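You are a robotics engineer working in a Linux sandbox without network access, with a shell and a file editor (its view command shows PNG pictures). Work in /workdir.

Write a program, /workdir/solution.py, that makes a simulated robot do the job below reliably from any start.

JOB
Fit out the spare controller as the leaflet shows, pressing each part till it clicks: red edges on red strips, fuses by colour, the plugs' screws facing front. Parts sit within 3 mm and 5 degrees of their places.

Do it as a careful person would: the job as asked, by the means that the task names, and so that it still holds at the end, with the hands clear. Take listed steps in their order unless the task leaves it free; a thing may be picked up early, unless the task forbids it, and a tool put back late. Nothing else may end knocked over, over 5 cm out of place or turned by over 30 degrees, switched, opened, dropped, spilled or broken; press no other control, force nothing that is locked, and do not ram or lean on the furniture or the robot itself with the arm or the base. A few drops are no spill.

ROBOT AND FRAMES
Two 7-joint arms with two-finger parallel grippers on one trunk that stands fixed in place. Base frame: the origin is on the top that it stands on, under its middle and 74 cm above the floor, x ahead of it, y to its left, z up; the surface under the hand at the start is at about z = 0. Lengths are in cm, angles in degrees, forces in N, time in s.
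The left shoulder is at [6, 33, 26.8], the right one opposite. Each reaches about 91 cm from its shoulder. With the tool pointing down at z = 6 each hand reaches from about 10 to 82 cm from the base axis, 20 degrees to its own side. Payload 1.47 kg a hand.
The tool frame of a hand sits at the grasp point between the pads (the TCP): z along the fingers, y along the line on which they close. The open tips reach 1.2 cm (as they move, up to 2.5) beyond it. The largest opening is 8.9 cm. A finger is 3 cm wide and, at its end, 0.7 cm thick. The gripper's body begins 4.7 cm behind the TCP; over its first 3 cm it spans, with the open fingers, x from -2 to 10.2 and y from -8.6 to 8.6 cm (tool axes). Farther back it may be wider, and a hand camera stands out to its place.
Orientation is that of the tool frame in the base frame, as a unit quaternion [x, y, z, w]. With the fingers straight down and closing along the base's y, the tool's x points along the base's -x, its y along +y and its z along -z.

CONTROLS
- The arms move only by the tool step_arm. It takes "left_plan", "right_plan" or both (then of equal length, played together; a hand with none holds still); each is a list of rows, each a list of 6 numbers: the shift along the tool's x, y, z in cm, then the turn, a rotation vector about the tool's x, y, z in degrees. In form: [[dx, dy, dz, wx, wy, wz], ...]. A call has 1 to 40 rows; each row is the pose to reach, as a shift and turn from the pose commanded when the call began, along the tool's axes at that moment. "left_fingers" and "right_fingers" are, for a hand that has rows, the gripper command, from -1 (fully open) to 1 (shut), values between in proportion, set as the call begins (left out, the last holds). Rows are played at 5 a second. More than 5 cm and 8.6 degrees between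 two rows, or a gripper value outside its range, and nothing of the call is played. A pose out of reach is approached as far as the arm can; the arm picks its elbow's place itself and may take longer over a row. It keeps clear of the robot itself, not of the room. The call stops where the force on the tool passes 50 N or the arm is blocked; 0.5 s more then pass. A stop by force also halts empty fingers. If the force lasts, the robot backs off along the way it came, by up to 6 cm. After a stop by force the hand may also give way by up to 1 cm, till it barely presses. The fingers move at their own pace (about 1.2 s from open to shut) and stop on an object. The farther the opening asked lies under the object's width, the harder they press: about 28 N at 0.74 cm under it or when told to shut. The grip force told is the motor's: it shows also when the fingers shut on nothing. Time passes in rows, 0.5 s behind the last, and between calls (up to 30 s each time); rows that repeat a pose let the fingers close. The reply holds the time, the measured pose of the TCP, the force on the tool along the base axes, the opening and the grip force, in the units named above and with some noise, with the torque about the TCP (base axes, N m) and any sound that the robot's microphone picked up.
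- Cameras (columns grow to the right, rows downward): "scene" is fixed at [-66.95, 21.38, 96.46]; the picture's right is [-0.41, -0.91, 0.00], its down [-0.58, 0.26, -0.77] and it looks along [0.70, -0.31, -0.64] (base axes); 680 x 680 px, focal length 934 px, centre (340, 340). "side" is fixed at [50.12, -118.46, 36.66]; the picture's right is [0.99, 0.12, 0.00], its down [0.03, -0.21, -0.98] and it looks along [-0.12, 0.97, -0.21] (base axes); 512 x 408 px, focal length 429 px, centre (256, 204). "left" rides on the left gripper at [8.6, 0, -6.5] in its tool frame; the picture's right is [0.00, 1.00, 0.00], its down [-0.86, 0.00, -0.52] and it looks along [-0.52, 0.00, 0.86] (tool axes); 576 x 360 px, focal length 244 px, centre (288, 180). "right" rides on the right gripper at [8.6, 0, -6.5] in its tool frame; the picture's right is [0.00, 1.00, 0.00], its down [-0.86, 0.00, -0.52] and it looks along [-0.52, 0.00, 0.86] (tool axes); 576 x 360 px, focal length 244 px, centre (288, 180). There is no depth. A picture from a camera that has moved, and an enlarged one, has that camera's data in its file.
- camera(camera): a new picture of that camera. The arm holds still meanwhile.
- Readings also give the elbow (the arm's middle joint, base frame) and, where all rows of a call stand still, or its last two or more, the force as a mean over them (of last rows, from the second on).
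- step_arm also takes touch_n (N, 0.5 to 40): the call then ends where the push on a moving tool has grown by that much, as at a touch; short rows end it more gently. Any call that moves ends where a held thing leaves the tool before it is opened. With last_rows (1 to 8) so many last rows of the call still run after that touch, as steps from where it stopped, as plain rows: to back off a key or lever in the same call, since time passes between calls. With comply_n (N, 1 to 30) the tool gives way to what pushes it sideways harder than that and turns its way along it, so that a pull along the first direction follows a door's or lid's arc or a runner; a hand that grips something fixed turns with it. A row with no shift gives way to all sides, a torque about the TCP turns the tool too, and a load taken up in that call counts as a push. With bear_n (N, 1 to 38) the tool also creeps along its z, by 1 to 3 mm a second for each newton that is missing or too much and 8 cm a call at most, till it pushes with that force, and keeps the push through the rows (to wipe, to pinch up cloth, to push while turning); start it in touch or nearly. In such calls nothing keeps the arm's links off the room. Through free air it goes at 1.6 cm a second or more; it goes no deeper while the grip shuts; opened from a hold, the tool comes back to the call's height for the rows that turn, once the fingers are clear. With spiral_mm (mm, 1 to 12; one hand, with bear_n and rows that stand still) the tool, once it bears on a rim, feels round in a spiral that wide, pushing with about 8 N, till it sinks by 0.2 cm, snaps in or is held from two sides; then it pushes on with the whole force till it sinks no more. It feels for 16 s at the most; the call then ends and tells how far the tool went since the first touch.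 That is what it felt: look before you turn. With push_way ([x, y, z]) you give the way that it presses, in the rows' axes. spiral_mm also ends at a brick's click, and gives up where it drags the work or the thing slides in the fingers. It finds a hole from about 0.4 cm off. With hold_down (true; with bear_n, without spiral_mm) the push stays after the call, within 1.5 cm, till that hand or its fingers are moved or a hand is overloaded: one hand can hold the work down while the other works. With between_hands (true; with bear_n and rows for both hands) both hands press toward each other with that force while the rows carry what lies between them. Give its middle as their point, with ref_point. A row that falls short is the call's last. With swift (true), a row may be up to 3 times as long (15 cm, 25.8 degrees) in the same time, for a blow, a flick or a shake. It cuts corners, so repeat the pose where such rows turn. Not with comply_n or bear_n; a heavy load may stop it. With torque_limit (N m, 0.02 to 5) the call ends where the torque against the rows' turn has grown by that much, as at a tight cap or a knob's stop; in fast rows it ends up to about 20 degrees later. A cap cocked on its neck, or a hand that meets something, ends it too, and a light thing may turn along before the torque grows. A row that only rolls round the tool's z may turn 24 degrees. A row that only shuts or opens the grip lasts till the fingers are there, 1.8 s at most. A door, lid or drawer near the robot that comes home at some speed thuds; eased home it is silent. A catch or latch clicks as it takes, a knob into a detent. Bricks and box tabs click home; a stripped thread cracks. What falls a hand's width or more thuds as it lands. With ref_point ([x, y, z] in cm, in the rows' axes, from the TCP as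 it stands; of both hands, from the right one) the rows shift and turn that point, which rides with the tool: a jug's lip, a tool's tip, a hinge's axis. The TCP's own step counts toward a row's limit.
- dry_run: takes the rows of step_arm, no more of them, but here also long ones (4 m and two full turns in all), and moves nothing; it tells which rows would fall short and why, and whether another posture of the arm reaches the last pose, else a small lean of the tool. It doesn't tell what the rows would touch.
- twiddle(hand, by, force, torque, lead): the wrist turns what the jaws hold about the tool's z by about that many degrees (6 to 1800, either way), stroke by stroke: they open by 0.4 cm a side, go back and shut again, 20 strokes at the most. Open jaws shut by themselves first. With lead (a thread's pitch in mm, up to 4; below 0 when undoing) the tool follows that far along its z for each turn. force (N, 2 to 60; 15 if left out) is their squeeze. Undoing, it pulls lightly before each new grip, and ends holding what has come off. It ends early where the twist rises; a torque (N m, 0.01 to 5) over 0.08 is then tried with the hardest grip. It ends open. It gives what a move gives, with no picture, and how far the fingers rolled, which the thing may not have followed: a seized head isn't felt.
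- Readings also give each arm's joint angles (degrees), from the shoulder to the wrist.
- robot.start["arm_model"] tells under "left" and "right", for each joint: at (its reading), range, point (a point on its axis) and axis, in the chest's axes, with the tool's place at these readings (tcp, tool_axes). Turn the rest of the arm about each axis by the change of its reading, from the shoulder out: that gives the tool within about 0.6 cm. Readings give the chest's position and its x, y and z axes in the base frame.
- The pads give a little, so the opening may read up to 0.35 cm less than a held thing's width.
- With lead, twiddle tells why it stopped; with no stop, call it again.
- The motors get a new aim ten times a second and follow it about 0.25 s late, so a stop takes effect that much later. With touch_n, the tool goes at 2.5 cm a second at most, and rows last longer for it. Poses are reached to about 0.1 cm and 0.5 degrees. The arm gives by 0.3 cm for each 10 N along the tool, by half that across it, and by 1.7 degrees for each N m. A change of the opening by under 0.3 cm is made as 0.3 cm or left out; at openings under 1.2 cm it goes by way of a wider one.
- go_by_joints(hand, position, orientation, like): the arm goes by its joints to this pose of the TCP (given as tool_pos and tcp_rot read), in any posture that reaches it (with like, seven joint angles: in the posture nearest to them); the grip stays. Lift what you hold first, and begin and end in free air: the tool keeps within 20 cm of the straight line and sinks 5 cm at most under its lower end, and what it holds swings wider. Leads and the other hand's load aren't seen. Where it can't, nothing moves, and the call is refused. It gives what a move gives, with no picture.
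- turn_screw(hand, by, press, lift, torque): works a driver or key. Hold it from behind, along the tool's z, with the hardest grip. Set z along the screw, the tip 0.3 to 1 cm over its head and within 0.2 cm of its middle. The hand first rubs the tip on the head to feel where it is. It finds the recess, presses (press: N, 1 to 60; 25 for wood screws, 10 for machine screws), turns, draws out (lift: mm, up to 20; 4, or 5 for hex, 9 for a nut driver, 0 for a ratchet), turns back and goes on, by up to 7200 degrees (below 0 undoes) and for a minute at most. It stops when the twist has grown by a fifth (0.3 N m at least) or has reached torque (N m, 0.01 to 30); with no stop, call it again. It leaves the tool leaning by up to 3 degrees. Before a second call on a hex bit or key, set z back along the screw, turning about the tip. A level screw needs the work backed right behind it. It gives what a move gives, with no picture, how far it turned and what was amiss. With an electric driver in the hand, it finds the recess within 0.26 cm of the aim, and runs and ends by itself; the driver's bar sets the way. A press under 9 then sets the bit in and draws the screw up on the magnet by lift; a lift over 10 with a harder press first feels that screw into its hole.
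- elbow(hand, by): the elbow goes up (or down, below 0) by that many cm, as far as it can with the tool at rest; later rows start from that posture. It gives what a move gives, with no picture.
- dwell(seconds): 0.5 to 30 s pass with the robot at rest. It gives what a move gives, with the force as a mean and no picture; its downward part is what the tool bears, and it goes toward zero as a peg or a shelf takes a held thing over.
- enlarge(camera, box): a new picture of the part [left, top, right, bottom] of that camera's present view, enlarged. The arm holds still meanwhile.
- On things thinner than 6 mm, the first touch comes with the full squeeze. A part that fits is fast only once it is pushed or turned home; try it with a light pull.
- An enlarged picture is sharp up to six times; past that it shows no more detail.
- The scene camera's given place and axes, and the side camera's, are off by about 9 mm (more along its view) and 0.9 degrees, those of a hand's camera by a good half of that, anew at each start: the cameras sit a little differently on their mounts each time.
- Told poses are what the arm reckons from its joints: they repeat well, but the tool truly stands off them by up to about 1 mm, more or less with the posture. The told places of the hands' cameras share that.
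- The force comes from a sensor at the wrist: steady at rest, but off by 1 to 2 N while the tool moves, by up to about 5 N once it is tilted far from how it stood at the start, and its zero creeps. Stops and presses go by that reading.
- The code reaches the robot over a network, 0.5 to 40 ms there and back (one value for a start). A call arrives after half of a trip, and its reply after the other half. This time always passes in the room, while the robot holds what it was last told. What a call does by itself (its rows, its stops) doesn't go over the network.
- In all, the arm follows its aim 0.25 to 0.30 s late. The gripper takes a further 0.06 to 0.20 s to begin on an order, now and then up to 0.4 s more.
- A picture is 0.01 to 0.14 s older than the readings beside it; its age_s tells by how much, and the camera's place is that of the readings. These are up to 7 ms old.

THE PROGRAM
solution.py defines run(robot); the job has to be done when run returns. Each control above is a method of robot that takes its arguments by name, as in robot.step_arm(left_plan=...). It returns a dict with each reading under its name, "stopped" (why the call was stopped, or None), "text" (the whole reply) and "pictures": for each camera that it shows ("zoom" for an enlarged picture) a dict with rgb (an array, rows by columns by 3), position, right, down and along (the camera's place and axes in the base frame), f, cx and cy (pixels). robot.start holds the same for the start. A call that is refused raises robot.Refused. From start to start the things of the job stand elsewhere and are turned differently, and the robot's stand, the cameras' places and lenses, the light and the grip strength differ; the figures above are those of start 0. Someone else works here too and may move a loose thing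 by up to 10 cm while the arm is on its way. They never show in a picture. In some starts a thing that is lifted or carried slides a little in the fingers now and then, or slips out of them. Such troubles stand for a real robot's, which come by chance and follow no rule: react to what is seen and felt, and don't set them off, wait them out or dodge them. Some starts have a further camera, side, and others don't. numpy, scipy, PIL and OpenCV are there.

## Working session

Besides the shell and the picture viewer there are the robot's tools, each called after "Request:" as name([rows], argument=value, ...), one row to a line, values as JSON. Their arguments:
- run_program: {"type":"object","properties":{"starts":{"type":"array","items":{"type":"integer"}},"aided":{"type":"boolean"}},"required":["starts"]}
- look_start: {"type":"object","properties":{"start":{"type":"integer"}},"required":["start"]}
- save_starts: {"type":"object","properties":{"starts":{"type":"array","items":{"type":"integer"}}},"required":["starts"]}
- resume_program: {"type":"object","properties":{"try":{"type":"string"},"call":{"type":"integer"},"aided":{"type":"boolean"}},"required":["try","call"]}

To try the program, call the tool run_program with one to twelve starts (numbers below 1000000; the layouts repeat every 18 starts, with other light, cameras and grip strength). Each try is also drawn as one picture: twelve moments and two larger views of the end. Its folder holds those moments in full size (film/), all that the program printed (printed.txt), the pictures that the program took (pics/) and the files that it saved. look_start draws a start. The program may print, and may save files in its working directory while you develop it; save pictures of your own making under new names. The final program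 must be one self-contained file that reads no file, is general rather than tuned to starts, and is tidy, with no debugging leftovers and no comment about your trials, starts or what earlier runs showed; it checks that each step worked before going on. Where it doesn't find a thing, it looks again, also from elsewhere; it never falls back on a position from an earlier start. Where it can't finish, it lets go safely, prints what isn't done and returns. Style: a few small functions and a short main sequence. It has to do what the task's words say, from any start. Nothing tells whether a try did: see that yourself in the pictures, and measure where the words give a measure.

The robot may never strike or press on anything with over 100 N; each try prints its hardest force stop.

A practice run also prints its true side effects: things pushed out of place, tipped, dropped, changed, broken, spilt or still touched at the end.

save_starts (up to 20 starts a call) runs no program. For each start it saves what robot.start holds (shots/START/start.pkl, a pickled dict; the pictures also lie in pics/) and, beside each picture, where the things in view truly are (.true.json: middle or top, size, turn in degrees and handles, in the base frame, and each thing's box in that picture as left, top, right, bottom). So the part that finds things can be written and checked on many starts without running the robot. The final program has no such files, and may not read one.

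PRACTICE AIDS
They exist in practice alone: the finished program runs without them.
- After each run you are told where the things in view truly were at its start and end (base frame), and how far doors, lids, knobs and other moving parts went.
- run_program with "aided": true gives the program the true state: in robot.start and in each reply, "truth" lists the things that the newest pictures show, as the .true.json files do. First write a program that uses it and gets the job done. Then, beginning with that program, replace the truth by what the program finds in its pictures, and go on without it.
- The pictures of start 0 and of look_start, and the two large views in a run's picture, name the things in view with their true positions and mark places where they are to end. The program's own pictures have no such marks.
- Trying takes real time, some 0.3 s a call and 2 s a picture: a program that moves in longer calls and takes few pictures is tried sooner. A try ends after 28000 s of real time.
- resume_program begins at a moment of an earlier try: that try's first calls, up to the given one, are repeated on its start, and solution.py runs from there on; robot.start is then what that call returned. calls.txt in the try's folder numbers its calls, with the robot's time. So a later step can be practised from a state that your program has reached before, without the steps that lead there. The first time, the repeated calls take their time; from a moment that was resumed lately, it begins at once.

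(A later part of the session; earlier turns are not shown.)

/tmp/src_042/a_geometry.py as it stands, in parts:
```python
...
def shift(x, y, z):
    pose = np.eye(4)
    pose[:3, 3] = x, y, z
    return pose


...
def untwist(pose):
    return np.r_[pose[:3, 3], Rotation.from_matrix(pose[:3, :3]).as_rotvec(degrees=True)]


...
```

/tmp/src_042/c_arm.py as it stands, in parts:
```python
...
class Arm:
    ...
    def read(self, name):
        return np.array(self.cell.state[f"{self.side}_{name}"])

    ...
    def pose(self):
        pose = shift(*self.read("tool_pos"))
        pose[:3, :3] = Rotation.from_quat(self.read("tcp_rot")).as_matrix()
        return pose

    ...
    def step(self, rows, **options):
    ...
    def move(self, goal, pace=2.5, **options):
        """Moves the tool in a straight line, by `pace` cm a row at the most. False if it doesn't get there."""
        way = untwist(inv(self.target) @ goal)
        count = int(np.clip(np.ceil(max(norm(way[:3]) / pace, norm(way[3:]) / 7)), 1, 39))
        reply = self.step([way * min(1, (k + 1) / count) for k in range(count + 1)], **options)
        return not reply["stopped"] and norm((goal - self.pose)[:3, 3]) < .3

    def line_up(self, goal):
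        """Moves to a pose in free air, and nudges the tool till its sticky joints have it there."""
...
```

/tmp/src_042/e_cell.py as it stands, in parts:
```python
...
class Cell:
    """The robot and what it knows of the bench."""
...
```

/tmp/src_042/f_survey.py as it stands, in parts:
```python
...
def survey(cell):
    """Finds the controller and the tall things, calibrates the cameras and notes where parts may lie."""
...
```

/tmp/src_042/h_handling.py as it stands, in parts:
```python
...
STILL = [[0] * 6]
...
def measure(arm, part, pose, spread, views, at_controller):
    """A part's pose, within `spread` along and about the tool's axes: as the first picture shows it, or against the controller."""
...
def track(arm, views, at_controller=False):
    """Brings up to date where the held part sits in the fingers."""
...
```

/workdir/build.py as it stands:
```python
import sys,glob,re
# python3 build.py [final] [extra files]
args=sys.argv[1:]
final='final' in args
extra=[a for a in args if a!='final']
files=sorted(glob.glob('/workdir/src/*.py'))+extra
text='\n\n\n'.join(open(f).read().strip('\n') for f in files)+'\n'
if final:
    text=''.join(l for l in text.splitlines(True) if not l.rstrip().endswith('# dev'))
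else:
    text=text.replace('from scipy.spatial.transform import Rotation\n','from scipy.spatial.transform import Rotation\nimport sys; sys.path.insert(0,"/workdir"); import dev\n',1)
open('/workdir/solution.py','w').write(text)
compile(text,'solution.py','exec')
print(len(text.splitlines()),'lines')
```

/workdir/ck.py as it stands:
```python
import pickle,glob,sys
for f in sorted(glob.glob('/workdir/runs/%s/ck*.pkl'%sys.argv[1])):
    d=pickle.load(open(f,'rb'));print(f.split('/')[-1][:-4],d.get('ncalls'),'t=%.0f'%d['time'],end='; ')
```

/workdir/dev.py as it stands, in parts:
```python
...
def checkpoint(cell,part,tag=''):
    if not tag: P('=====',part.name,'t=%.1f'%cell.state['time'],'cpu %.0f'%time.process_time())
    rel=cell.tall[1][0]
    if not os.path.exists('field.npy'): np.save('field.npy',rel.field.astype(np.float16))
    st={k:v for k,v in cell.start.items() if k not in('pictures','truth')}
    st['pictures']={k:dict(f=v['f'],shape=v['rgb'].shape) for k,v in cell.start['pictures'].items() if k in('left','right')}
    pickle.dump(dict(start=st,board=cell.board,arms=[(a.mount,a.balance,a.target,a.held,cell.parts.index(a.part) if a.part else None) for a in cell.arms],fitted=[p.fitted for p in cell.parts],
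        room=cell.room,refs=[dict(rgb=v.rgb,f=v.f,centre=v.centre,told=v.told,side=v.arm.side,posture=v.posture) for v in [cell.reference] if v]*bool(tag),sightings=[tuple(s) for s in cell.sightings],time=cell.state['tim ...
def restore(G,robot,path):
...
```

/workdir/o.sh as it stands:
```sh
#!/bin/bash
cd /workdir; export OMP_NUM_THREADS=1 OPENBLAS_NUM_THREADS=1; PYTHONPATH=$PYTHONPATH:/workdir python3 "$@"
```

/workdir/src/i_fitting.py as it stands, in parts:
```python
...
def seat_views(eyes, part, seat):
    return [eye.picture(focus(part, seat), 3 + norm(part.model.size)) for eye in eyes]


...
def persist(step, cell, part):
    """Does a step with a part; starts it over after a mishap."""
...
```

```bash
cd /workdir && cat > exp/e46.py <<'E'
def experiment(arm, eyes, seat):
    cell, part = arm.cell, arm.part
    rim = shift(0,0,part.depth) @ seat
    for _ in range(2):
        arm.move(shift(0, 0, .45) @ rim @ inv(arm.held))
        track(arm, seat_views(eyes, part, seat), at_controller=True)
    dev.checkpoint(arm.cell, part, 'hover')
    rng=np.random.default_rng(1)
    def where(): return untwist(inv(seat) @ arm.pose @ arm.held)
    def b(f,**o):
        arm.step(STILL * 7, bear_n=f, push_way=(-arm.pose[2, :3]).tolist(), **o or dict(comply_n=1)); return where()
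    offs=[(x,0) for x in np.arange(-.21,.22,.03)]+[(0,y) for y in np.arange(-.15,.16,.03)]+[tuple(rng.uniform(-1,1,2)*[.12,.08]) for _ in range(12)]
    for dx,dy in offs:
        arm.line_up(shift(0,0,.2) @ rim @ shift(dx,dy,0) @ inv(arm.held))
        l=where(); p5=b(5); p15=b(13); tq=arm.read('wrist_torque'); p2=b(2)
        dev.P('RES aim %5.2f %5.2f'%(dx,dy),'lined',l[:2].round(2),'5N',p5[:3].round(2),'13N',p15[:3].round(2),'2N',p2[:3].round(2),'rot',p15[3:].round(1),'torque',tq)
        if cell.clicked: break
        arm.move(shift(0,0,.45) @ rim @ inv(arm.held),pace=.3)
        if p2[2]<.45: track(arm, seat_views(eyes, part, seat), at_controller=True)
    raise SystemExit
enter=experiment
def run(robot):
    cell = Cell(robot)
    survey(cell)
    try:
        persist(uncover, cell, cell.parts[12])
        part=cell.parts[5]
        dev.checkpoint(cell, part)
        persist(install, cell, part)
    except SystemExit: pass
E
python3 build.py exp/e46.py
```

```text
1725 lines
```

Request:
run_program(starts=[46,50])

```text
start 46: the program ran to its end; ended at 586 s after 435 calls; force stops 0; side effects: cb chip is still touched; picture: runs/047_start46/film.png
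truly, at the start (base frame, cm): stepper driver middle [35.1, 7.1, 0.7], turned 3.0 degrees; stepper driver middle [41.8, -16.3, 0.7], turned 178.0 degrees; stepper driver middle [9.7, -0.4, 0.7], turned 94.0 degrees; stepper driver middle [39.8, -9.9, 0.7], turned 107.0 degrees; processor board middle [44.4, 14.9, 0.7], turned 11.0 degrees; relay middle [44.5, 0.6, 0.9], turned 172.0 degrees; red fuse middle [37.6, -38.9, 0.2], turned -26.0 degrees; yellow fuse middle [20.9, -27.0, 0.2], turned -6.0 degrees; small terminal plug middle [37.1, -31.7, 1.1], turned -61.0 degrees; medium terminal plug middle [30.7, -28.0, 0.7], turned -46.0 degrees; large terminal plug middle [43.0, -27.7, 0.7], turned -135.0 degrees; fan bridge middle [47.9, -42.7, 2.2], turned 180.0 degrees; fan middle [14.9, -39.2, 0.8], turned 29.0 degrees; controller leaflet middle [61.4, -5.8, 13.3], turned -87.0 degrees; fuse holder middle [30.5, -44.5, 0.6], turned -90.0 degrees
truly, at the end (base frame, cm): stepper driver middle [24.8, 20.3, 0.7], turned 163.0 degrees; stepper driver middle [35.1, 7.1, 0.7], turned 3.0 degrees; stepper driver middle [41.8, -16.3, 0.7], turned 178.0 degrees; stepper driver middle [9.7, -0.4, 0.7], turned 94.0 degrees; stepper driver middle [39.8, -9.9, 0.7], turned 107.0 degrees; processor board middle [24.3, -7.4, 3.1], turned -90.0 degrees; relay middle [44.5, 0.6, 0.9], turned 172.0 degrees; red fuse middle [37.6, -38.9, 0.2], turned -26.0 degrees; yellow fuse middle [20.9, -27.0, 0.2], turned -6.0 degrees; small terminal plug middle [37.1, -31.7, 1.1], turned -61.0 degrees; medium terminal plug middle [30.7, -28.0, 0.7], turned -46.0 degrees; large terminal plug middle [43.0, -27.7, 0.7], turned -135.0 degrees; fan bridge middle [47.9, -42.7, 2.2], turned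 180.0 degrees; fan middle [14.9, -39.2, 0.8], turned 29.0 degrees; controller leaflet middle [61.4, -5.8, 13.3], turned -87.0 degrees; fuse holder middle [30.5, -44.5, 0.6], turned -90.0 degrees

start 50: the program ran to its end; ended at 627 s after 473 calls; force stops 0; side effects: cb chip is still touched; picture: runs/047_start50/film.png
truly, at the start (base frame, cm): stepper driver middle [36.7, -1.1, 0.7], turned 48.0 degrees; stepper driver middle [20.2, 18.8, 0.7], turned -172.0 degrees; stepper driver middle [9.5, -3.5, 0.7], turned 39.0 degrees; stepper driver middle [45.0, -11.5, 0.7], turned 94.0 degrees; stepper driver middle [25.1, 3.1, 0.7], turned -125.0 degrees; processor board middle [15.3, 10.3, 0.7], turned -111.0 degrees; relay middle [26.5, 28.4, 0.9], turned -19.0 degrees; red fuse middle [42.2, -40.0, 0.2], turned 172.0 degrees; yellow fuse middle [42.1, -22.7, 0.2], turned -92.0 degrees; small terminal plug middle [19.6, -24.3, 1.1], turned -32.0 degrees; medium terminal plug middle [34.8, -18.9, 1.1], turned -19.0 degrees; large terminal plug middle [41.1, -14.6, 1.1], turned -11.0 degrees; fan bridge middle [55.5, -25.7, 2.2], turned 113.0 degrees; fan middle [29.8, -36.4, 0.8], turned 62.0 degrees; controller leaflet middle [48.9, 7.3, 13.3], turned -40.0 degrees; fuse holder middle [46.0, -31.1, 0.6], turned -45.0 degrees
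truly, at the end (base frame, cm): stepper driver middle [36.7, -1.1, 0.7], turned 48.0 degrees; stepper driver middle [20.2, 18.8, 0.7], turned -172.0 degrees; stepper driver middle [9.5, -3.5, 0.7], turned 39.0 degrees; stepper driver middle [45.0, -11.5, 0.7], turned 94.0 degrees; stepper driver middle [25.1, 3.1, 0.7], turned -125.0 degrees; processor board middle [15.6, -9.1, 3.1], turned -46.0 degrees; relay middle [26.5, 28.4, 0.9], turned -19.0 degrees; red fuse middle [42.2, -40.0, 0.2], turned 172.0 degrees; yellow fuse middle [42.1, -22.7, 0.2], turned -92.0 degrees; small terminal plug middle [19.6, -24.3, 1.1], turned -32.0 degrees; medium terminal plug middle [34.8, -18.9, 1.1], turned -19.0 degrees; large terminal plug middle [41.1, -14.6, 1.1], turned -11.0 degrees; fan bridge middle [55.5, -25.7, 2.2], turned 113.0 degrees; fan middle [29.8, -36.4, 0.8], turned 62.0 degrees; controller leaflet middle [48.9, 7.3, 13.3], turned -40.0 degrees; fuse holder middle [46.0, -31.1, 0.6], turned -45.0 degrees
```

```bash
cd /workdir && for s in 46 50; do grep -e ^RES -e TROUBLE -e ^watch runs/047_start$s/dbg.txt | cut -c1-190; echo; done
```

```text
watch True hidden 0.00 own 0.00 bearing 0
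RES aim -0.21  0.00 lined [-0.2  -0.01] 5N [-0.2  -0.03  0.56] 13N [-0.18 -0.01  0.43] 2N [-0.4  -0.07  0.47] rot [0.4 0.6 0.1] torque [0.21 0.03 0.03]
RES aim -0.18  0.00 lined [-0.21 -0.  ] 5N [-0.08 -0.01  0.44] 13N [-0.07 -0.02  0.41] 2N [-0.26 -0.03  0.45] rot [ 0.1  0.4 -0.5] torque [ 0.21  0.08 -0.06]
RES aim -0.15  0.00 lined [-0.17 -0.01] 5N [-0.14  0.04  0.42] 13N [-0.12  0.02  0.4 ] 2N [-0.28 -0.04  0.4 ] rot [0.1 0.4 0.3] torque [ 0.03 -0.1  -0.02]
RES aim -0.12  0.00 lined [-0.11 -0.  ] 5N [-0.09 -0.    0.6 ] 13N [-0.06 -0.01  0.47] 2N [-0.12 -0.01  0.56] rot [ 0.1 -0.4 -0.2] torque [ 0.04 -0.07 -0.01]
RES aim -0.09  0.00 lined [-0.1  -0.01] 5N [-0.02 -0.    0.59] 13N [-0.   -0.02  0.48] 2N [-0.08 -0.    0.57] rot [ 0.3 -0.3 -0.2] torque [-0.01 -0.01 -0.01]
RES aim -0.06  0.00 lined [-0.02  0.1 ] 5N [ 0.06 -0.02  0.57] 13N [ 0.06 -0.01  0.5 ] 2N [-0.   -0.01  0.55] rot [-0.2 -0.5  0.2] torque [-0.05 -0.05  0.03]
RES aim -0.03  0.00 lined [-0.02 -0.01] 5N [ 0.07 -0.05  0.54] 13N [ 0.06 -0.06  0.47] 2N [-0.03 -0.05  0.55] rot [ 0.2 -0.6 -0. ] torque [-0.11 -0.1   0.06]
RES aim  0.00  0.00 lined [-0.03  0.01] 5N [ 0.08 -0.04  0.54] 13N [ 0.06 -0.02  0.51] 2N [-0.05 -0.03  0.56] rot [ 0.7 -0.3 -0. ] torque [-0.07 -0.05  0.03]
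RES aim  0.03  0.00 lined [0.02 0.03] 5N [ 0.09 -0.03  0.57] 13N [ 0.06 -0.01  0.49] 2N [-0.04 -0.03  0.53] rot [ 0.3 -0.4  0.2] torque [-0.04 -0.03  0.02]
RES aim  0.06  0.00 lined [0.04 0.07] 5N [ 0.07 -0.02  0.56] 13N [ 0.05 -0.03  0.49] 2N [-0.03 -0.05  0.53] rot [ 0.2 -0.1  0.2] torque [-0.01 -0.04  0.07]
RES aim  0.09  0.00 lined [0.08 0.07] 5N [0.19 0.12 0.54] 13N [0.22 0.13 0.51] 2N [-0.05 -0.01  0.55] rot [-0.1 -0.8  0.3] torque [-0.2   0.11 -0.08]
RES aim  0.12  0.00 lined [0.14 0.02] 5N [0.28 0.09 0.54] 13N [0.3  0.11 0.51] 2N [ 0.01 -0.01  0.54] rot [ 0.2 -1.  -0.3] torque [-0.2   0.17 -0.01]
RES aim  0.15  0.00 lined [ 0.14 -0.01] 5N [0.23 0.01 0.51] 13N [0.31 0.05 0.48] 2N [0.1  0.   0.55] rot [ 0.3 -1.  -0.1] torque [-0.21  0.18 -0.11]
RES aim  0.18  0.00 lined [ 0.19 -0.05] 5N [ 0.27 -0.    0.49] 13N [0.31 0.02 0.46] 2N [0.07 0.01 0.5 ] rot [ 0.3 -1.   0.1] torque [-0.15 -0.05  0.  ]
RES aim  0.21  0.00 lined [ 0.24 -0.04] 5N [0.24 0.05 0.49] 13N [0.31 0.08 0.46] 2N [0.1  0.01 0.5 ] rot [ 0.2 -1.  -0.5] torque [-0.09 -0.15  0.07]
RES aim  0.00 -0.15 lined [ 0.01 -0.15] 5N [ 0.05 -0.01  0.45] 13N [ 0.07 -0.04  0.4 ] 2N [-0.01 -0.02  0.45] rot [ 0.3 -0.  -0. ] torque [-0.05 -0.01 -0.04]
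RES aim  0.00 -0.12 lined [ 0.   -0.11] 5N [ 0.07 -0.03  0.57] 13N [ 0.06 -0.02  0.51] 2N [-0.02  0.01  0.57] rot [ 0.4 -0.5 -0. ] torque [-0.06  0.04 -0.06]
RES aim  0.00 -0.09 lined [-0.04 -0.22] 5N [ 0.05 -0.12  0.56] 13N [ 0.08 -0.11  0.46] 2N [ 0.03 -0.11  0.5 ] rot [-0.1 -0.4  0.1] torque [-0.01  0.01 -0.05]
RES aim  0.00 -0.06 lined [ 0.02 -0.05] 5N [ 0.09 -0.09  0.57] 13N [ 0.07 -0.1   0.48] 2N [-0.05 -0.1   0.55] rot [-0.2 -0.5 -0.1] torque [-0.06  0.04 -0.08]
RES aim  0.00 -0.03 lined [ 0.01 -0.03] 5N [ 0.07 -0.1   0.54] 13N [ 0.07 -0.09  0.46] 2N [-0.03 -0.11  0.53] rot [-0.2 -0.4  0.1] torque [-0.01  0.08 -0.03]
RES aim  0.00  0.00 lined [-0.11 -0.  ] 5N [-0.02 -0.07  0.53] 13N [ 0.04 -0.08  0.43] 2N [-0.03 -0.08  0.5 ] rot [ 0.4 -0.4 -0. ] torque [-0.04  0.06 -0.04]
RES aim  0.00  0.03 lined [0.05 0.11] 5N [0.1  0.13 0.57] 13N [0.13 0.17 0.52] 2N [-0.2   0.    0.52] rot [-0.2 -0.8 -0.2] torque [-0.23 -0.09  0.02]
RES aim  0.00  0.06 lined [0.05 0.14] 5N [0.11 0.17 0.52] 13N [0.12 0.18 0.48] 2N [-0.12  0.09  0.53] rot [ 0.1 -1.2  0.3] torque [-0.25 -0.05  0.  ]
RES aim  0.00  0.09 lined [0.03 0.08] 5N [0.09 0.   0.46] 13N [0.07 0.02 0.36] 2N [0.   0.04 0.45] rot [ 0.1 -0.4 -0. ] torque [ 0.02 -0.01 -0.02]
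RES aim  0.00  0.12 lined [-0.06  0.03] 5N [0.   0.   0.63] 13N [0.06 0.02 0.49] 2N [-0.01  0.01  0.56] rot [ 0.2 -0.4  0.1] torque [-0.01 -0.02 -0.02]
RES aim  0.00  0.15 lined [0.02 0.47] 5N [0.18 0.5  0.59] 13N [0.2  0.51 0.56] 2N [-0.06  0.44  0.59] rot [-0.1 -0.5 -0.1] torque [ 0.02  0.28 -0.06]
RES aim  0.00  0.07 lined [0.02 0.16] 5N [0.04 0.   0.57] 13N [0.08 0.02 0.46] 2N [-0.    0.02  0.57] rot [ 0.2 -0.5 -0. ] torque [-0.01 -0.01 -0.01]
RES aim -0.09  0.07 lined [-0.08  0.04] 5N [-0.07  0.02  0.52] 13N [0.01 0.02 0.46] 2N [-0.05  0.02  0.54] rot [ 0.  -0.2 -0.1] torque [-0.01  0.05 -0.01]
RES aim -0.05 -0.01 lined [-0.07 -0.07] 5N [0.01 0.03 0.56] 13N [0.05 0.   0.48] 2N [0.01 0.   0.52] rot [ 0.4 -0.5 -0. ] torque [-0.05  0.02 -0.01]
RES aim  0.08 -0.01 lined [ 0.01 -0.01] 5N [0.1  0.02 0.55] 13N [0.1  0.03 0.51] 2N [0.06 0.02 0.53] rot [ 0.7 -0.3 -0.1] torque [-0.07  0.06 -0.06]
RES aim  0.01 -0.08 lined [-0.01 -0.09] 5N [0.12 0.01 0.56] 13N [0.09 0.02 0.5 ] 2N [-0.02  0.03  0.55] rot [-0.1 -0.5 -0.1] torque [-0.05 -0.01  0.  ]
RES aim  0.06  0.01 lined [0.05 0.03] 5N [ 0.13 -0.    0.56] 13N [0.1  0.01 0.49] 2N [-0.02  0.    0.55] rot [ 0.4 -0.3 -0. ] torque [-0.11 -0.02  0.  ]
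RES aim -0.04  0.05 lined [-0.06  0.04] 5N [ 0.07 -0.02  0.56] 13N [ 0.09 -0.01  0.48] 2N [-0.03  0.02  0.52] rot [ 0.4 -0.4 -0. ] torque [-0.07 -0.01 -0.01]
RES aim -0.05 -0.01 lined [-0.03 -0.05] 5N [0.03 0.03 0.54] 13N [0.07 0.02 0.45] 2N [0.04 0.02 0.49] rot [ 0.  -0.4 -0.1] torque [ 0.03  0.   -0.02]
RES aim -0.09 -0.02 lined [-0.12 -0.01] 5N [-0.04  0.03  0.54] 13N [0.01 0.01 0.42] 2N [-0.01  0.01  0.46] rot [ 0.  -0.5 -0.1] torque [-0.04  0.02 -0.04]
RES aim -0.07 -0.04 lined [-0.13 -0.15] 5N [-0.03 -0.06  0.52] 13N [ 0.04 -0.06  0.43] 2N [-0.01 -0.04  0.48] rot [ 0.2 -0.2  0.1] torque [-0.05  0.05 -0.04]
RES aim  0.06 -0.04 lined [0.01 0.03] 5N [ 0.11 -0.07  0.5 ] 13N [ 0.08 -0.06  0.44] 2N [-0.01 -0.06  0.5 ] rot [ 0.2 -0.4 -0. ] torque [-0.08  0.   -0.01]
RES aim -0.00  0.08 lined [0.08 0.09] 5N [ 0.18 -0.02  0.56] 13N [ 0.21 -0.02  0.52] 2N [0.04 0.01 0.52] rot [ 0.  -1.3 -0.1] torque [-0.2  -0.12 -0.06]

watch True hidden 0.10 own 0.00 bearing 150
RES aim -0.21  0.00 lined [-0.21 -0.02] 5N [-0.21 -0.01  0.55] 13N [-0.14 -0.03  0.33] 2N [-0.26 -0.02  0.29] rot [-0.2  1.   0.1] torque [ 0.29  0.05 -0.01]
RES aim -0.18  0.00 lined [-0.14  0.02] 5N [-0.1  -0.07  0.5 ] 13N [-0.07 -0.05  0.42] 2N [-0.07 -0.05  0.43] rot [-0.3 -0.6 -0.3] torque [ 0.02 -0.06  0.01]
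RES aim -0.15  0.00 lined [-0.11 -0.06] 5N [-0.12  0.01  0.58] 13N [-0.11  0.01  0.55] 2N [-0.34  0.08  0.53] rot [ 0.2  0.1 -0.1] torque [0.08 0.19 0.04]
RES aim -0.12  0.00 lined [-0.09 -0.03] 5N [-0.01  0.01  0.54] 13N [0.03 0.02 0.46] 2N [0.01 0.02 0.49] rot [-0.3 -0.6 -0.1] torque [ 0.08 -0.03  0.  ]
RES aim -0.09  0.00 lined [-0.09 -0.1 ] 5N [-0.    0.01  0.53] 13N [ 0.   -0.01  0.44] 2N [-0.   -0.    0.47] rot [-0.1 -0.   0. ] torque [ 0.01 -0.09 -0.01]
RES aim -0.06  0.00 lined [-0.09  0.02] 5N [-0.05  0.02  0.54] 13N [0.03 0.01 0.45] 2N [0.01 0.01 0.47] rot [ 0.1 -0.1  0. ] torque [ 0.11 -0.05 -0.01]
RES aim -0.03  0.00 lined [-0.06 -0.01] 5N [-0.01 -0.    0.54] 13N [0.02 0.01 0.45] 2N [0.01 0.01 0.47] rot [-0.2 -0.6  0. ] torque [ 0.06 -0.11 -0.01]
RES aim  0.00  0.00 lined [ 0.02 -0.03] 5N [ 0.03 -0.    0.53] 13N [ 0.06 -0.    0.46] 2N [ 0.04 -0.    0.49] rot [-0.2 -0.5  0. ] torque [ 0.08 -0.1   0.01]
RES aim  0.03  0.00 lined [0.04 0.02] 5N [0.06 0.03 0.55] 13N [0.06 0.03 0.48] 2N [0.04 0.03 0.51] rot [ 0.2 -0.4  0.3] torque [ 0.11 -0.09  0.04]
RES aim  0.06  0.00 lined [-0.02  0.  ] 5N [0.05 0.01 0.54] 13N [0.05 0.03 0.49] 2N [0.02 0.02 0.51] rot [-0.2 -0.5 -0.1] torque [ 0.08 -0.08  0.02]
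RES aim  0.09  0.00 lined [ 0.08 -0.03] 5N [0.1  0.02 0.58] 13N [0.07 0.02 0.48] 2N [0.04 0.03 0.49] rot [ 0.2 -0.7  0.2] torque [ 0.02 -0.08  0.01]
RES aim  0.12  0.00 lined [0.18 0.06] 5N [0.17 0.02 0.59] 13N [0.18 0.03 0.56] 2N [-0.    0.03  0.57] rot [-0.2 -0.9 -0.1] torque [-0.12 -0.05 -0.01]
RES aim  0.15  0.00 lined [ 0.17 -0.06] 5N [ 0.28 -0.05  0.56] 13N [ 0.32 -0.08  0.54] 2N [0.15 0.02 0.55] rot [-0.3 -1.1  0.3] torque [ 0.15 -0.2   0.01]
RES aim  0.18  0.00 lined [0.2  0.04] 5N [ 0.31 -0.05  0.55] 13N [ 0.33 -0.08  0.52] 2N [0.13 0.01 0.57] rot [-0.2 -1.   0.2] torque [ 0.08 -0.23  0.  ]
RES aim  0.21  0.00 lined [0.12 0.03] 5N [ 0.31 -0.07  0.56] 13N [ 0.34 -0.09  0.52] 2N [0.14 0.02 0.54] rot [ 0.1 -0.5  0. ] torque [-0.17 -0.11 -0.03]
RES aim  0.00 -0.15 lined [-0.03 -0.2 ] 5N [ 0.04 -0.22  0.52] 13N [ 0.08 -0.25  0.49] 2N [-0.08 -0.02  0.52] rot [ 0.1 -0.5 -0.3] torque [ 0.01 -0.25 -0.05]
RES aim  0.00 -0.12 lined [ 0.04 -0.14] 5N [ 0.09 -0.03  0.46] 13N [ 0.09 -0.02  0.43] 2N [ 0.03 -0.01  0.46] rot [-0.2 -1.  -0.1] torque [ 0.08 -0.14  0.09]
RES aim  0.00 -0.09 lined [-0.06  0.01] 5N [-0.   -0.    0.44] 13N [ 0.04 -0.03  0.37] 2N [ 0.04 -0.03  0.37] rot [-0.4 -0.1 -0.2] torque [ 0.11 -0.07  0.  ]
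RES aim  0.00 -0.06 lined [ 0.01 -0.07] 5N [ 0.08 -0.02  0.55] 13N [ 0.06 -0.02  0.5 ] 2N [ 0.05 -0.03  0.51] rot [ 0.1 -0.3  0.2] torque [ 0.05 -0.15  0.03]
RES aim  0.00 -0.03 lined [ 0.01 -0.05] 5N [ 0.07 -0.01  0.54] 13N [0.07 0.01 0.52] 2N [0.03 0.01 0.56] rot [-0.2 -0.6  0.1] torque [ 0.05 -0.1   0.03]
RES aim  0.00  0.00 lined [0.02 0.03] 5N [ 0.09 -0.03  0.57] 13N [ 0.06 -0.02  0.51] 2N [ 0.01 -0.02  0.54] rot [ 0.  -0.5 -0.4] torque [ 0.11 -0.16  0.06]
RES aim  0.00  0.03 lined [-0.01  0.01] 5N [ 0.05 -0.03  0.56] 13N [ 0.05 -0.02  0.51] 2N [ 0.02 -0.02  0.53] rot [-0.  -0.5  0.2] torque [ 0.07 -0.11  0.02]
RES aim  0.00  0.06 lined [-0.05  0.03] 5N [0.09 0.03 0.56] 13N [0.06 0.05 0.49] 2N [0.01 0.05 0.52] rot [ 0.3 -0.4  0.2] torque [ 0.06 -0.16  0.05]
RES aim  0.00  0.09 lined [0.04 0.05] 5N [0.06 0.07 0.57] 13N [0.05 0.05 0.48] 2N [0.01 0.05 0.51] rot [ 0.3 -0.5 -0.2] torque [ 0.12 -0.19  0.08]
RES aim  0.00  0.12 lined [-0.03  0.06] 5N [0.04 0.06 0.53] 13N [0.02 0.04 0.45] 2N [0.02 0.04 0.45] rot [-0.  -0.5 -0.1] torque [ 0.04 -0.13  0.02]
RES aim  0.00  0.15 lined [0.04 0.14] 5N [0.09 0.05 0.56] 13N [0.07 0.07 0.48] 2N [0.03 0.06 0.51] rot [ 0.1 -0.8  0.3] torque [ 0.07 -0.18  0.05]
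RES aim  0.00  0.07 lined [0.02 0.12] 5N [0.06 0.07 0.51] 13N [0.05 0.05 0.45] 2N [0.01 0.05 0.47] rot [ 0.1 -0.4 -0.1] torque [ 0.04 -0.12  0.04]
RES aim -0.09  0.07 lined [-0.02  0.02] 5N [0.02 0.05 0.51] 13N [0.03 0.06 0.43] 2N [0.03 0.06 0.43] rot [ 0.1 -0.3  0.1] torque [ 0.1  -0.09  0.  ]
RES aim -0.05 -0.01 lined [-0.04 -0.02] 5N [0.01 0.02 0.59] 13N [-0.01  0.03  0.54] 2N [-0.01  0.02  0.54] rot [-0.1 -0.2  0.2] torque [-0.03 -0.07  0.02]
RES aim  0.08 -0.01 lined [ 0.09 -0.03] 5N [0.15 0.02 0.61] 13N [0.17 0.01 0.58] 2N [-0.01  0.04  0.59] rot [-0.1 -0.7  0.1] torque [ 0.   -0.28  0.04]
RES aim  0.01 -0.08 lined [ 0.02 -0.04] 5N [ 0.06 -0.05  0.6 ] 13N [ 0.04 -0.05  0.54] 2N [-0.03 -0.05  0.58] rot [-0.3 -0.5 -0.2] torque [ 0.08 -0.13  0.06]
RES aim  0.06  0.01 lined [ 0.05 -0.01] 5N [0.12 0.   0.59] 13N [ 0.13 -0.    0.57] 2N [0.01 0.   0.57] rot [ 0.3 -0.8 -0. ] torque [ 0.07 -0.22  0.01]
RES aim -0.04  0.05 lined [-0.12  0.04] 5N [-0.03  0.06  0.55] 13N [-0.02  0.04  0.47] 2N [-0.03  0.04  0.48] rot [-0.2 -0.1  0.5] torque [ 0.09 -0.06  0.  ]
RES aim -0.05 -0.01 lined [-0.03 -0.03] 5N [0.02 0.04 0.55] 13N [0.01 0.04 0.49] 2N [-0.    0.04  0.51] rot [-0.4 -0.6  0.1] torque [ 0.07 -0.16  0.05]
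RES aim -0.09 -0.02 lined [-0.07  0.  ] 5N [0.01 0.06 0.56] 13N [0.03 0.05 0.46] 2N [0.01 0.04 0.48] rot [-0.4 -0.6 -0.1] torque [ 0.09 -0.09  0.02]
RES aim -0.07 -0.04 lined [-0.07 -0.01] 5N [0.07 0.03 0.58] 13N [0.04 0.07 0.49] 2N [-0.02  0.06  0.53] rot [ 0.3 -0.7 -0. ] torque [ 0.04 -0.15  0.04]
RES aim  0.06 -0.04 lined [-0.03 -0.01] 5N [0.07 0.04 0.58] 13N [0.03 0.02 0.5 ] 2N [-0.03  0.03  0.53] rot [ 0.2 -0.5 -0. ] torque [ 0.06 -0.16  0.04]
RES aim -0.00  0.08 lined [-0.11  0.08] 5N [0.01 0.02 0.54] 13N [0.02 0.03 0.48] 2N [-0.01  0.04  0.5 ] rot [-0.4 -0.1 -0.1] torque [ 0.08 -0.12  0.03]
```

```bash
cd /workdir && for s in 46 50; do ./o.sh ck.py 047_start$s; echo; done; cat > exp/e47.py <<'E'
def run(robot):
    cell = dev.restore(globals(), robot, 'RUN/ck05hover')
    arm = next(a for a in cell.arms if a.part); part = arm.part
    seat = cell.board @ part.seats[0]; rim = shift(0,0,part.depth) @ seat
    eyes=[arm,arm.other]
    for a in cell.arms: a.target=a.pose
    def where(): return untwist(inv(seat) @ arm.pose @ arm.held)
    def look(tag):
        w=where();f=arm.read('wrist_force');tq=arm.read('wrist_torque')
        pose = measure(arm, part, arm.pose@arm.held, [.1,.1,.2,3,3,1], seat_views(eyes, part, seat), True)
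        dev.P('RES',tag,'told',w.round(2),'seen',None if pose is None else untwist(inv(seat)@pose).round(2),f,tq,arm.opening,cell.clicked)
    def b(f,rows=STILL*7,**o):
        arm.step(rows, bear_n=f, push_way=(-arm.pose[2, :3]).tolist(), **o or dict(comply_n=1))
    def start():
        for _ in range(2):
            arm.move(shift(0, 0, .45) @ rim @ inv(arm.held),pace=.3)
            track(arm, seat_views(eyes, part, seat), at_controller=True)
        arm.line_up(shift(0,0,.2) @ rim @ inv(arm.held)); look('lined')
        b(5); look('5')
    def dither(axis,amp,n=24):
        return [(np.eye(6)[axis]*amp*[0,1,1,0,-1,-1][k%6]).tolist() for k in range(n)]+STILL*3
    start()
    for f in (10,15): b(f,hold_down=True); look('%d'%f)
    b(2);look('2')
    for name,axis,amp in (('tx',0,.1),('ty',1,.1),('rx',3,1.5),('ry',4,1.5),('rz',5,1.5)):
        start()
        b(13); b(13,dither(axis,amp),hold_down=True); look('dither '+name)
        b(2); look('2')
        if cell.clicked: return
    start()
    for f in (15,17,19,21,23): 
        b(f,hold_down=True); look('%d'%f)
E
sed 's/RUN/047_start46/' exp/e47.py > /tmp/e.py; python3 build.py /tmp/e.py
```

```text
ck05 94 t=101; ck05hover 134 t=167; 
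ck05 102 t=117; ck05hover 146 t=184; 
1727 lines
```

Request:
resume_program(try="047_start46", call=134)

```text
start 46: the program ran to its end; ended at 376 s after 160 calls; force stops 0; side effects: cb chip is still touched; picture: runs/048_start46/film.png
truly, at the start (base frame, cm): stepper driver middle [35.1, 7.1, 0.7], turned 3.0 degrees; stepper driver middle [41.8, -16.3, 0.7], turned 178.0 degrees; stepper driver middle [9.7, -0.4, 0.7], turned 94.0 degrees; stepper driver middle [39.8, -9.9, 0.7], turned 107.0 degrees; processor board middle [44.4, 14.9, 0.7], turned 11.0 degrees; relay middle [44.5, 0.6, 0.9], turned 172.0 degrees; red fuse middle [37.6, -38.9, 0.2], turned -26.0 degrees; yellow fuse middle [20.9, -27.0, 0.2], turned -6.0 degrees; small terminal plug middle [37.1, -31.7, 1.1], turned -61.0 degrees; medium terminal plug middle [30.7, -28.0, 0.7], turned -46.0 degrees; large terminal plug middle [43.0, -27.7, 0.7], turned -135.0 degrees; fan bridge middle [47.9, -42.7, 2.2], turned 180.0 degrees; fan middle [14.9, -39.2, 0.8], turned 29.0 degrees; controller leaflet middle [61.4, -5.8, 13.3], turned -87.0 degrees; fuse holder middle [30.5, -44.5, 0.6], turned -90.0 degrees
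truly, at the end (base frame, cm): stepper driver middle [24.8, 20.3, 0.7], turned 163.0 degrees; stepper driver middle [35.1, 7.1, 0.7], turned 3.0 degrees; stepper driver middle [41.8, -16.3, 0.7], turned 178.0 degrees; stepper driver middle [9.7, -0.4, 0.7], turned 94.0 degrees; stepper driver middle [39.8, -9.9, 0.7], turned 107.0 degrees; processor board middle [24.5, -7.6, 2.6], turned -90.0 degrees; relay middle [44.5, 0.6, 0.9], turned 172.0 degrees; red fuse middle [37.6, -38.9, 0.2], turned -26.0 degrees; yellow fuse middle [20.9, -27.0, 0.2], turned -6.0 degrees; small terminal plug middle [37.1, -31.7, 1.1], turned -61.0 degrees; medium terminal plug middle [30.7, -28.0, 0.7], turned -46.0 degrees; large terminal plug middle [43.0, -27.7, 0.7], turned -135.0 degrees; fan bridge middle [47.9, -42.7, 2.2], turned 180.0 degrees; fan middle [14.9, -39.2, 0.8], turned 29.0 degrees; controller leaflet middle [61.4, -5.8, 13.3], turned -87.0 degrees; fuse holder middle [30.5, -44.5, 0.6], turned -90.0 degrees
```

```bash
cd /workdir && grep -e ^RES -e TROUBLE -e '~' runs/048_start46/dbg.txt | cut -c1-210; ls runs/048_start46 | head -80 | tr '\n' ' '
```

```text
RES lined told [-0.04 -0.01  0.78 -0.44  0.28 -0.12] seen [-0.05 -0.01  0.78 -0.48  0.38 -0.27] [-0.1  0.   0. ] [-0.01 -0.02 -0.01] 5.07 False
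RES 5 told [ 0.05  0.01  0.56 -0.44  0.17 -0.12] seen [ 0.03  0.01  0.55 -0.63 -0.05 -0.2 ] [-0.8  1.3  6.1] [ 0.03 -0.02 -0.01] 5.07 False
RES 10 told [ 0.07  0.01  0.51 -0.32  0.17 -0.12] seen [ 0.04  0.02  0.51 -0.35  0.13 -0.19] [-1.6  2.5  8.6] [ 0.05 -0.03  0.  ] 5.07 False
RES 15 told [ 0.05  0.02  0.49 -0.32  0.17 -0.01] seen [ 0.04  0.02  0.49 -0.62  0.11 -0.25] [-3.3  5.4 15.2] [ 0.12 -0.02  0.05] 5.07 False
RES 2 told [-0.01  0.03  0.56 -0.21 -0.29 -0.12] seen [-0.01  0.01  0.56 -0.54 -0.57  0.02] [ 0.5 -2.4  2.3] [-0.05 -0.05 -0.01] 5.07 False
RES lined told [ 0.11 -0.05  0.81  0.05  0.    0.12] seen [ 0.08 -0.02  0.83  0.18  0.33 -0.17] [-0.2 -0.1 -0.1] [ 0.01 -0.03 -0.01] 5.07 False
RES 5 told [ 0.15 -0.    0.58  0.05 -0.22  0.12] seen [ 0.13  0.02  0.6   0.33  0.16 -0.13] [-0.7  0.8  5.1] [ 0.01  0.01 -0.02] 5.07 False
RES dither tx told [ 0.16 -0.    0.54  0.28 -0.8   0.12] seen [ 0.16  0.01  0.56  0.47 -0.79  0.03] [-0.9  0.4 12.3] [-0.19  0.09 -0.05] 5.07 False
RES 2 told [-0.02 -0.    0.56  0.05  0.   -0.23] seen [-0.02  0.02  0.6  -0.08  0.13 -0.66] [ 0.5 -2.2  1.9] [-0.07 -0.05 -0.02] 5.07 False
RES lined told [-0.02 -0.02  0.82 -0.25  0.29 -0.1 ] seen [-0.05  0.04  0.82  0.53  0.6  -0.24] [-0.7 -0.2 -0.2] [ 0.01 -0.1  -0.02] 5.07 False
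RES 5 told [ 0.07 -0.03  0.58 -0.14  0.06 -0.1 ] seen [ 0.03  0.02  0.58  0.55  0.44 -0.29] [-0.7  0.4  4.2] [ 0.02 -0.05 -0.02] 5.07 False
RES dither ty told [ 0.08 -0.05  0.49 -0.02 -0.28 -0.1 ] seen [ 0.05  0.01  0.48  1.03 -0.05 -0.19] [-0.1  0.3 11.9] [ 0.   -0.06  0.  ] 5.07 False
RES 2 told [ 0.04 -0.06  0.54 -0.14  0.06 -0.21] seen [ 0.    0.02  0.54  0.57  0.35 -0.16] [ 0.7 -1.6  2. ] [ 0.   -0.1  -0.01] 5.07 False
RES lined told [-0.01 -0.01  0.71 -0.34  0.12  0.15] seen [-0.03  0.01  0.7   0.14  0.24  0.  ] [1.5 0.6 0.4] [ 0.   -0.07 -0.01] 5.07 False
RES 5 told [ 0.05  0.01  0.57 -0.34 -0.   -0.08] seen [ 0.05  0.01  0.56 -0.24 -0.18 -0.16] [-0.4 -0.3  4.2] [ 0.03 -0.02 -0.01] 5.07 False
RES dither rx told [ 0.05  0.02  0.4   0.12 -0.22  0.15] seen [ 0.04  0.02  0.42  0.22 -0.14 -0.1 ] [-0.1 -0.2 11.8] [-0.04 -0.03  0.  ] 5.07 False
RES 2 told [ 0.05  0.01  0.4   0.01 -0.11  0.15] seen [ 0.03  0.03  0.41  0.17 -0.16 -0.14] [-0.4 -2.6  2. ] [-0.09 -0.01  0.01] 5.07 False
RES lined told [ 0.02 -0.    0.78  0.12  0.01 -0.15] seen [ 0.03  0.01  0.73  0.19 -0.06 -0.05] [-0.9 -0.5  0.1] [ 0.04 -0.04 -0.02] 5.07 False
RES 5 told [ 0.09 -0.01  0.61  0.12 -0.1  -0.15] seen [ 0.1   0.    0.56 -0.15 -0.63 -0.02] [-1.1  0.9  6.1] [ 0.03 -0.01 -0.02] 5.07 False
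RES dither ry told [ 0.01  0.02  0.21  0.35 -0.33 -0.03] seen [ 0.03  0.02  0.19 -0.28 -0.77  0.1 ] [-1.6  1.  12.7] [ 0.03 -0.05 -0.06] 5.07 False
RES 2 told [ 0.01  0.02  0.2   0.35 -0.44 -0.03] seen [ 0.03  0.02  0.18 -0.24 -0.85  0.11] [ 0.8 -3.5 -0.6] [-0.07 -0.09  0.06] 5.07 False
RES lined told [-0.01 -0.    0.76 -0.22  0.12 -0.03] seen [-0.01  0.02  0.76  0.16  0.36 -0.24] [-0.4 -0.1  0. ] [ 0.01 -0.05 -0.01] 5.07 False
RES 5 told [ 0.06  0.01  0.59 -0.22  0.   -0.02] seen [ 0.06  0.02  0.57 -0.4  -0.11 -0.39] [-1.1  1.2  5.9] [ 0.01 -0.04  0.  ] 5.07 False
RES dither rz told [ 0.01 -0.01  0.38  0.12 -0.45  0.33] seen [ 0.03  0.02  0.38  0.01 -0.27  0.08] [-0.6  1.7 12.6] [ 0.04 -0.01  0.09] 5.07 False
RES 2 told [ 0.01 -0.    0.38  0.01 -0.34  0.21] seen [ 0.02  0.03  0.37  0.28 -0.21 -0.02] [ 0.  -2.1  1.9] [-0.06  0.03 -0.03] 5.07 False
RES lined told [ 0.03 -0.05  0.79  0.31  0.13 -0.09] seen [ 0.02 -0.06  0.78  0.48  0.31  0.14] [-0.3 -0.2 -0.2] [ 0.02 -0.05 -0.02] 5.07 False
RES 5 told [ 0.09 -0.02  0.57  0.31  0.02 -0.2 ] seen [ 0.08  0.01  0.56  0.38 -0.01 -0.09] [-0.5  0.2  4.2] [ 0.03 -0.07 -0.01] 5.07 False
RES 15 told [ 0.1  -0.01  0.54  0.42 -0.21 -0.08] seen [ 0.08  0.02  0.54  0.45 -0.11  0.02] [-2.9  6.2 16.2] [ 0.03  0.12 -0.06] 5.07 False
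RES 17 told [ 0.09 -0.01  0.53  0.42 -0.21 -0.08] seen [ 0.07  0.02  0.54  0.38  0.08 -0.05] [-3.7  7.2 18.3] [0.01 0.02 0.04] 5.07 False
RES 19 told [ 0.09 -0.01  0.53  0.42 -0.21 -0.08] seen [ 0.07  0.03  0.53  0.25  0.04 -0.26] [-3.7  7.3 18.3] [0.   0.04 0.02] 5.07 False
RES 21 told [ 0.09 -0.01  0.52  0.42 -0.21 -0.08] seen [ 0.07  0.02  0.53  0.26 -0.02 -0.28] [-4.2  8.5 20.6] [-0.02  0.06  0.02] 5.07 False
RES 23 told [ 0.07  0.    0.5   0.31 -0.21 -0.08] seen [ 0.07  0.03  0.53  0.32 -0.19 -0.16] [-4.7  9.5 23. ] [0.01 0.04 0.02] 5.07 False
calls.txt dbg.txt film film.png o001_track_0.png o001_track_1.png o002_track_0.png o002_track_1.png o003_track_0.png o003_track_1.png o004_track_0.png o004_track_1.png o005_track_0.png o005_track_1.png o006_track_0.png o006_track_1.png o007_track_0.png o007_track_1.png o008_track_0.png o008_track_1.png o009_track_0.png o009_track_1.png o010_track_0.png o010_track_1.png o011_track_0.png o011_track_1.png o012_track_0.png o012_track_1.png o013_track_0.png o013_track_1.png o014_track_0.png o014_track_1.png o015_track_0.png o015_track_1.png o016_track_0.png o016_track_1.png o017_track_0.png o017_track_1.png o018_track_0.png o018_track_1.png o019_track_0.png o019_track_1.png o020_track_0.png o020_track_1.png o021_track_0.png o021_track_1.png o022_track_0.png o022_track_1.png o023_track_0.png o023_track_1.png o024_track_0.png o024_track_1.png o025_track_0.png o025_track_1.png o026_track_0.png o026_track_1.png o027_track_0.png o027_track_1.png o028_track_0.png o028_track_1.png o029_track_0.png o029_track_1.png o030_track_0.png o030_track_1.png o031_track_0.png o031_track_1.png o032_track_0.png o032_track_1.png o033_track_0.png o033_track_1.png o034_track_0.png o034_track_1.png o035_track_0.png o035_track_1.png o036_track_0.png o036_track_1.png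 o037_track_0.png o037_track_1.png o038_track_0.png o038_track_1.png 
```

```bash
cd /workdir && cat > exp/e47.py <<'E'
def run(robot):
    cell = dev.restore(globals(), robot, 'RUN/ck05hover')
    arm = next(a for a in cell.arms if a.part); part = arm.part
    seat = cell.board @ part.seats[0]; rim = shift(0,0,part.depth) @ seat
    eyes=[arm,arm.other]
    for a in cell.arms: a.target=a.pose
    rng=np.random.default_rng(2)
    def where(): return untwist(inv(seat) @ arm.pose @ arm.held)
    def b(f,rows=STILL*7,**o):
        arm.step(rows, bear_n=f, push_way=(-arm.pose[2, :3]).tolist(), **o); return where()
    def rock(ax,ay,az,n=24,per=6):
        return [[0,0,0,ax*np.cos(2*np.pi*k/per),ay*np.sin(2*np.pi*k/per),az*np.sin(2*np.pi*k/per/1.5)] for k in range(n)]+STILL*3
    variants=dict(y15=(0,1.8,0),circ15=(1.5,1.8,0),y3=(0,3,0),circ3=(2,3,1))
    for rep in range(5):
      for name,v in variants.items():
        for comply in ({},dict(comply_n=2)):
            arm.move(shift(0, 0, .45) @ rim @ inv(arm.held),pace=.3)
            old=arm.held
            track(arm, seat_views(eyes, part, seat), at_controller=True)
            slid=untwist(inv(old)@arm.held)
            off=rng.uniform(-1,1,2)*.05
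            arm.line_up(shift(0,0,.2) @ rim @shift(*off,0)@ inv(arm.held))
            p5=b(5,comply_n=1)
            p=b(13,rock(*v),**comply);f=arm.read('wrist_force')
            p2=b(2,comply_n=1)
            dev.P('RES',name,'comply' if comply else 'stiff ','5N',p5[:3].round(2),'rock',p.round(2),'2N',p2[:3].round(2),f,'prev slid',slid.round(2),cell.clicked)
            if cell.clicked: return
E
sed 's/RUN/047_start46/' exp/e47.py > /tmp/e.py; python3 build.py /tmp/e.py
```

```text
1722 lines
```

Request:
resume_program(try="047_start46", call=134)

```text
start 46: the program ran to its end; ended at 238 s after 41 calls; force stops 0; side effects: cb chip is still touched; picture: runs/049_start46/film.png
truly, at the start (base frame, cm): stepper driver middle [35.1, 7.1, 0.7], turned 3.0 degrees; stepper driver middle [41.8, -16.3, 0.7], turned 178.0 degrees; stepper driver middle [9.7, -0.4, 0.7], turned 94.0 degrees; stepper driver middle [39.8, -9.9, 0.7], turned 107.0 degrees; processor board middle [44.4, 14.9, 0.7], turned 11.0 degrees; relay middle [44.5, 0.6, 0.9], turned 172.0 degrees; red fuse middle [37.6, -38.9, 0.2], turned -26.0 degrees; yellow fuse middle [20.9, -27.0, 0.2], turned -6.0 degrees; small terminal plug middle [37.1, -31.7, 1.1], turned -61.0 degrees; medium terminal plug middle [30.7, -28.0, 0.7], turned -46.0 degrees; large terminal plug middle [43.0, -27.7, 0.7], turned -135.0 degrees; fan bridge middle [47.9, -42.7, 2.2], turned 180.0 degrees; fan middle [14.9, -39.2, 0.8], turned 29.0 degrees; controller leaflet middle [61.4, -5.8, 13.3], turned -87.0 degrees; fuse holder middle [30.5, -44.5, 0.6], turned -90.0 degrees
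truly, at the end (base frame, cm): stepper driver middle [24.8, 20.3, 0.7], turned 163.0 degrees; stepper driver middle [35.1, 7.1, 0.7], turned 3.0 degrees; stepper driver middle [41.8, -16.3, 0.7], turned 178.0 degrees; stepper driver middle [9.7, -0.4, 0.7], turned 94.0 degrees; stepper driver middle [39.8, -9.9, 0.7], turned 107.0 degrees; processor board middle [24.5, -7.6, 2.2], turned -90.0 degrees; relay middle [44.5, 0.6, 0.9], turned 172.0 degrees; red fuse middle [37.6, -38.9, 0.2], turned -26.0 degrees; yellow fuse middle [20.9, -27.0, 0.2], turned -6.0 degrees; small terminal plug middle [37.1, -31.7, 1.1], turned -61.0 degrees; medium terminal plug middle [30.7, -28.0, 0.7], turned -46.0 degrees; large terminal plug middle [43.0, -27.7, 0.7], turned -135.0 degrees; fan bridge middle [47.9, -42.7, 2.2], turned 180.0 degrees; fan middle [14.9, -39.2, 0.8], turned 29.0 degrees; controller leaflet middle [61.4, -5.8, 13.3], turned -87.0 degrees; fuse holder middle [30.5, -44.5, 0.6], turned -90.0 degrees
```

```bash
cd /workdir && grep -e ^RES -e TROUBLE -e '~' runs/049_start46/dbg.txt | cut -c1-210
```

```text
RES y15 stiff  5N [ 0.1  -0.01  0.6 ] rock [ 0.25  0.04  0.56  0.18 -0.47  0.11] 2N [ 0.03 -0.01  0.57] [-1.4  2.1 12.9] prev slid [-0.01  0.01  0.    0.26 -0.04  0.03] False
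RES y15 comply 5N [0.09 0.01 0.54] rock [ 0.03 -0.02  0.19  0.36  0.11  0.02] 2N [ 0.04 -0.02  0.19] [-1.4  0.3 12.3] prev slid [ 0.02  0.02  0.01  0.41 -0.44  0.04] False
RES circ15 stiff  5N [ 0.01 -0.02  0.6 ] rock [ 0.01  0.    0.25  0.3   0.16 -0.  ] 2N [0.   0.01 0.25] [-1.8  4.6 13.2] prev slid [-0.01  0.    0.   -0.07 -0.07 -0.25] False
   ~ step_arm #174 t=236.5 ['heard: snap']
RES circ15 comply 5N [ 0.02 -0.03  0.57] rock [ 0.02 -0.    0.09  0.19 -0.83  0.2 ] 2N [ 0.01 -0.01  0.09] [ 0.2 -0.2 12. ] prev slid [ 0.01 -0.01  0.02 -0.33 -0.18  0.42] True
```

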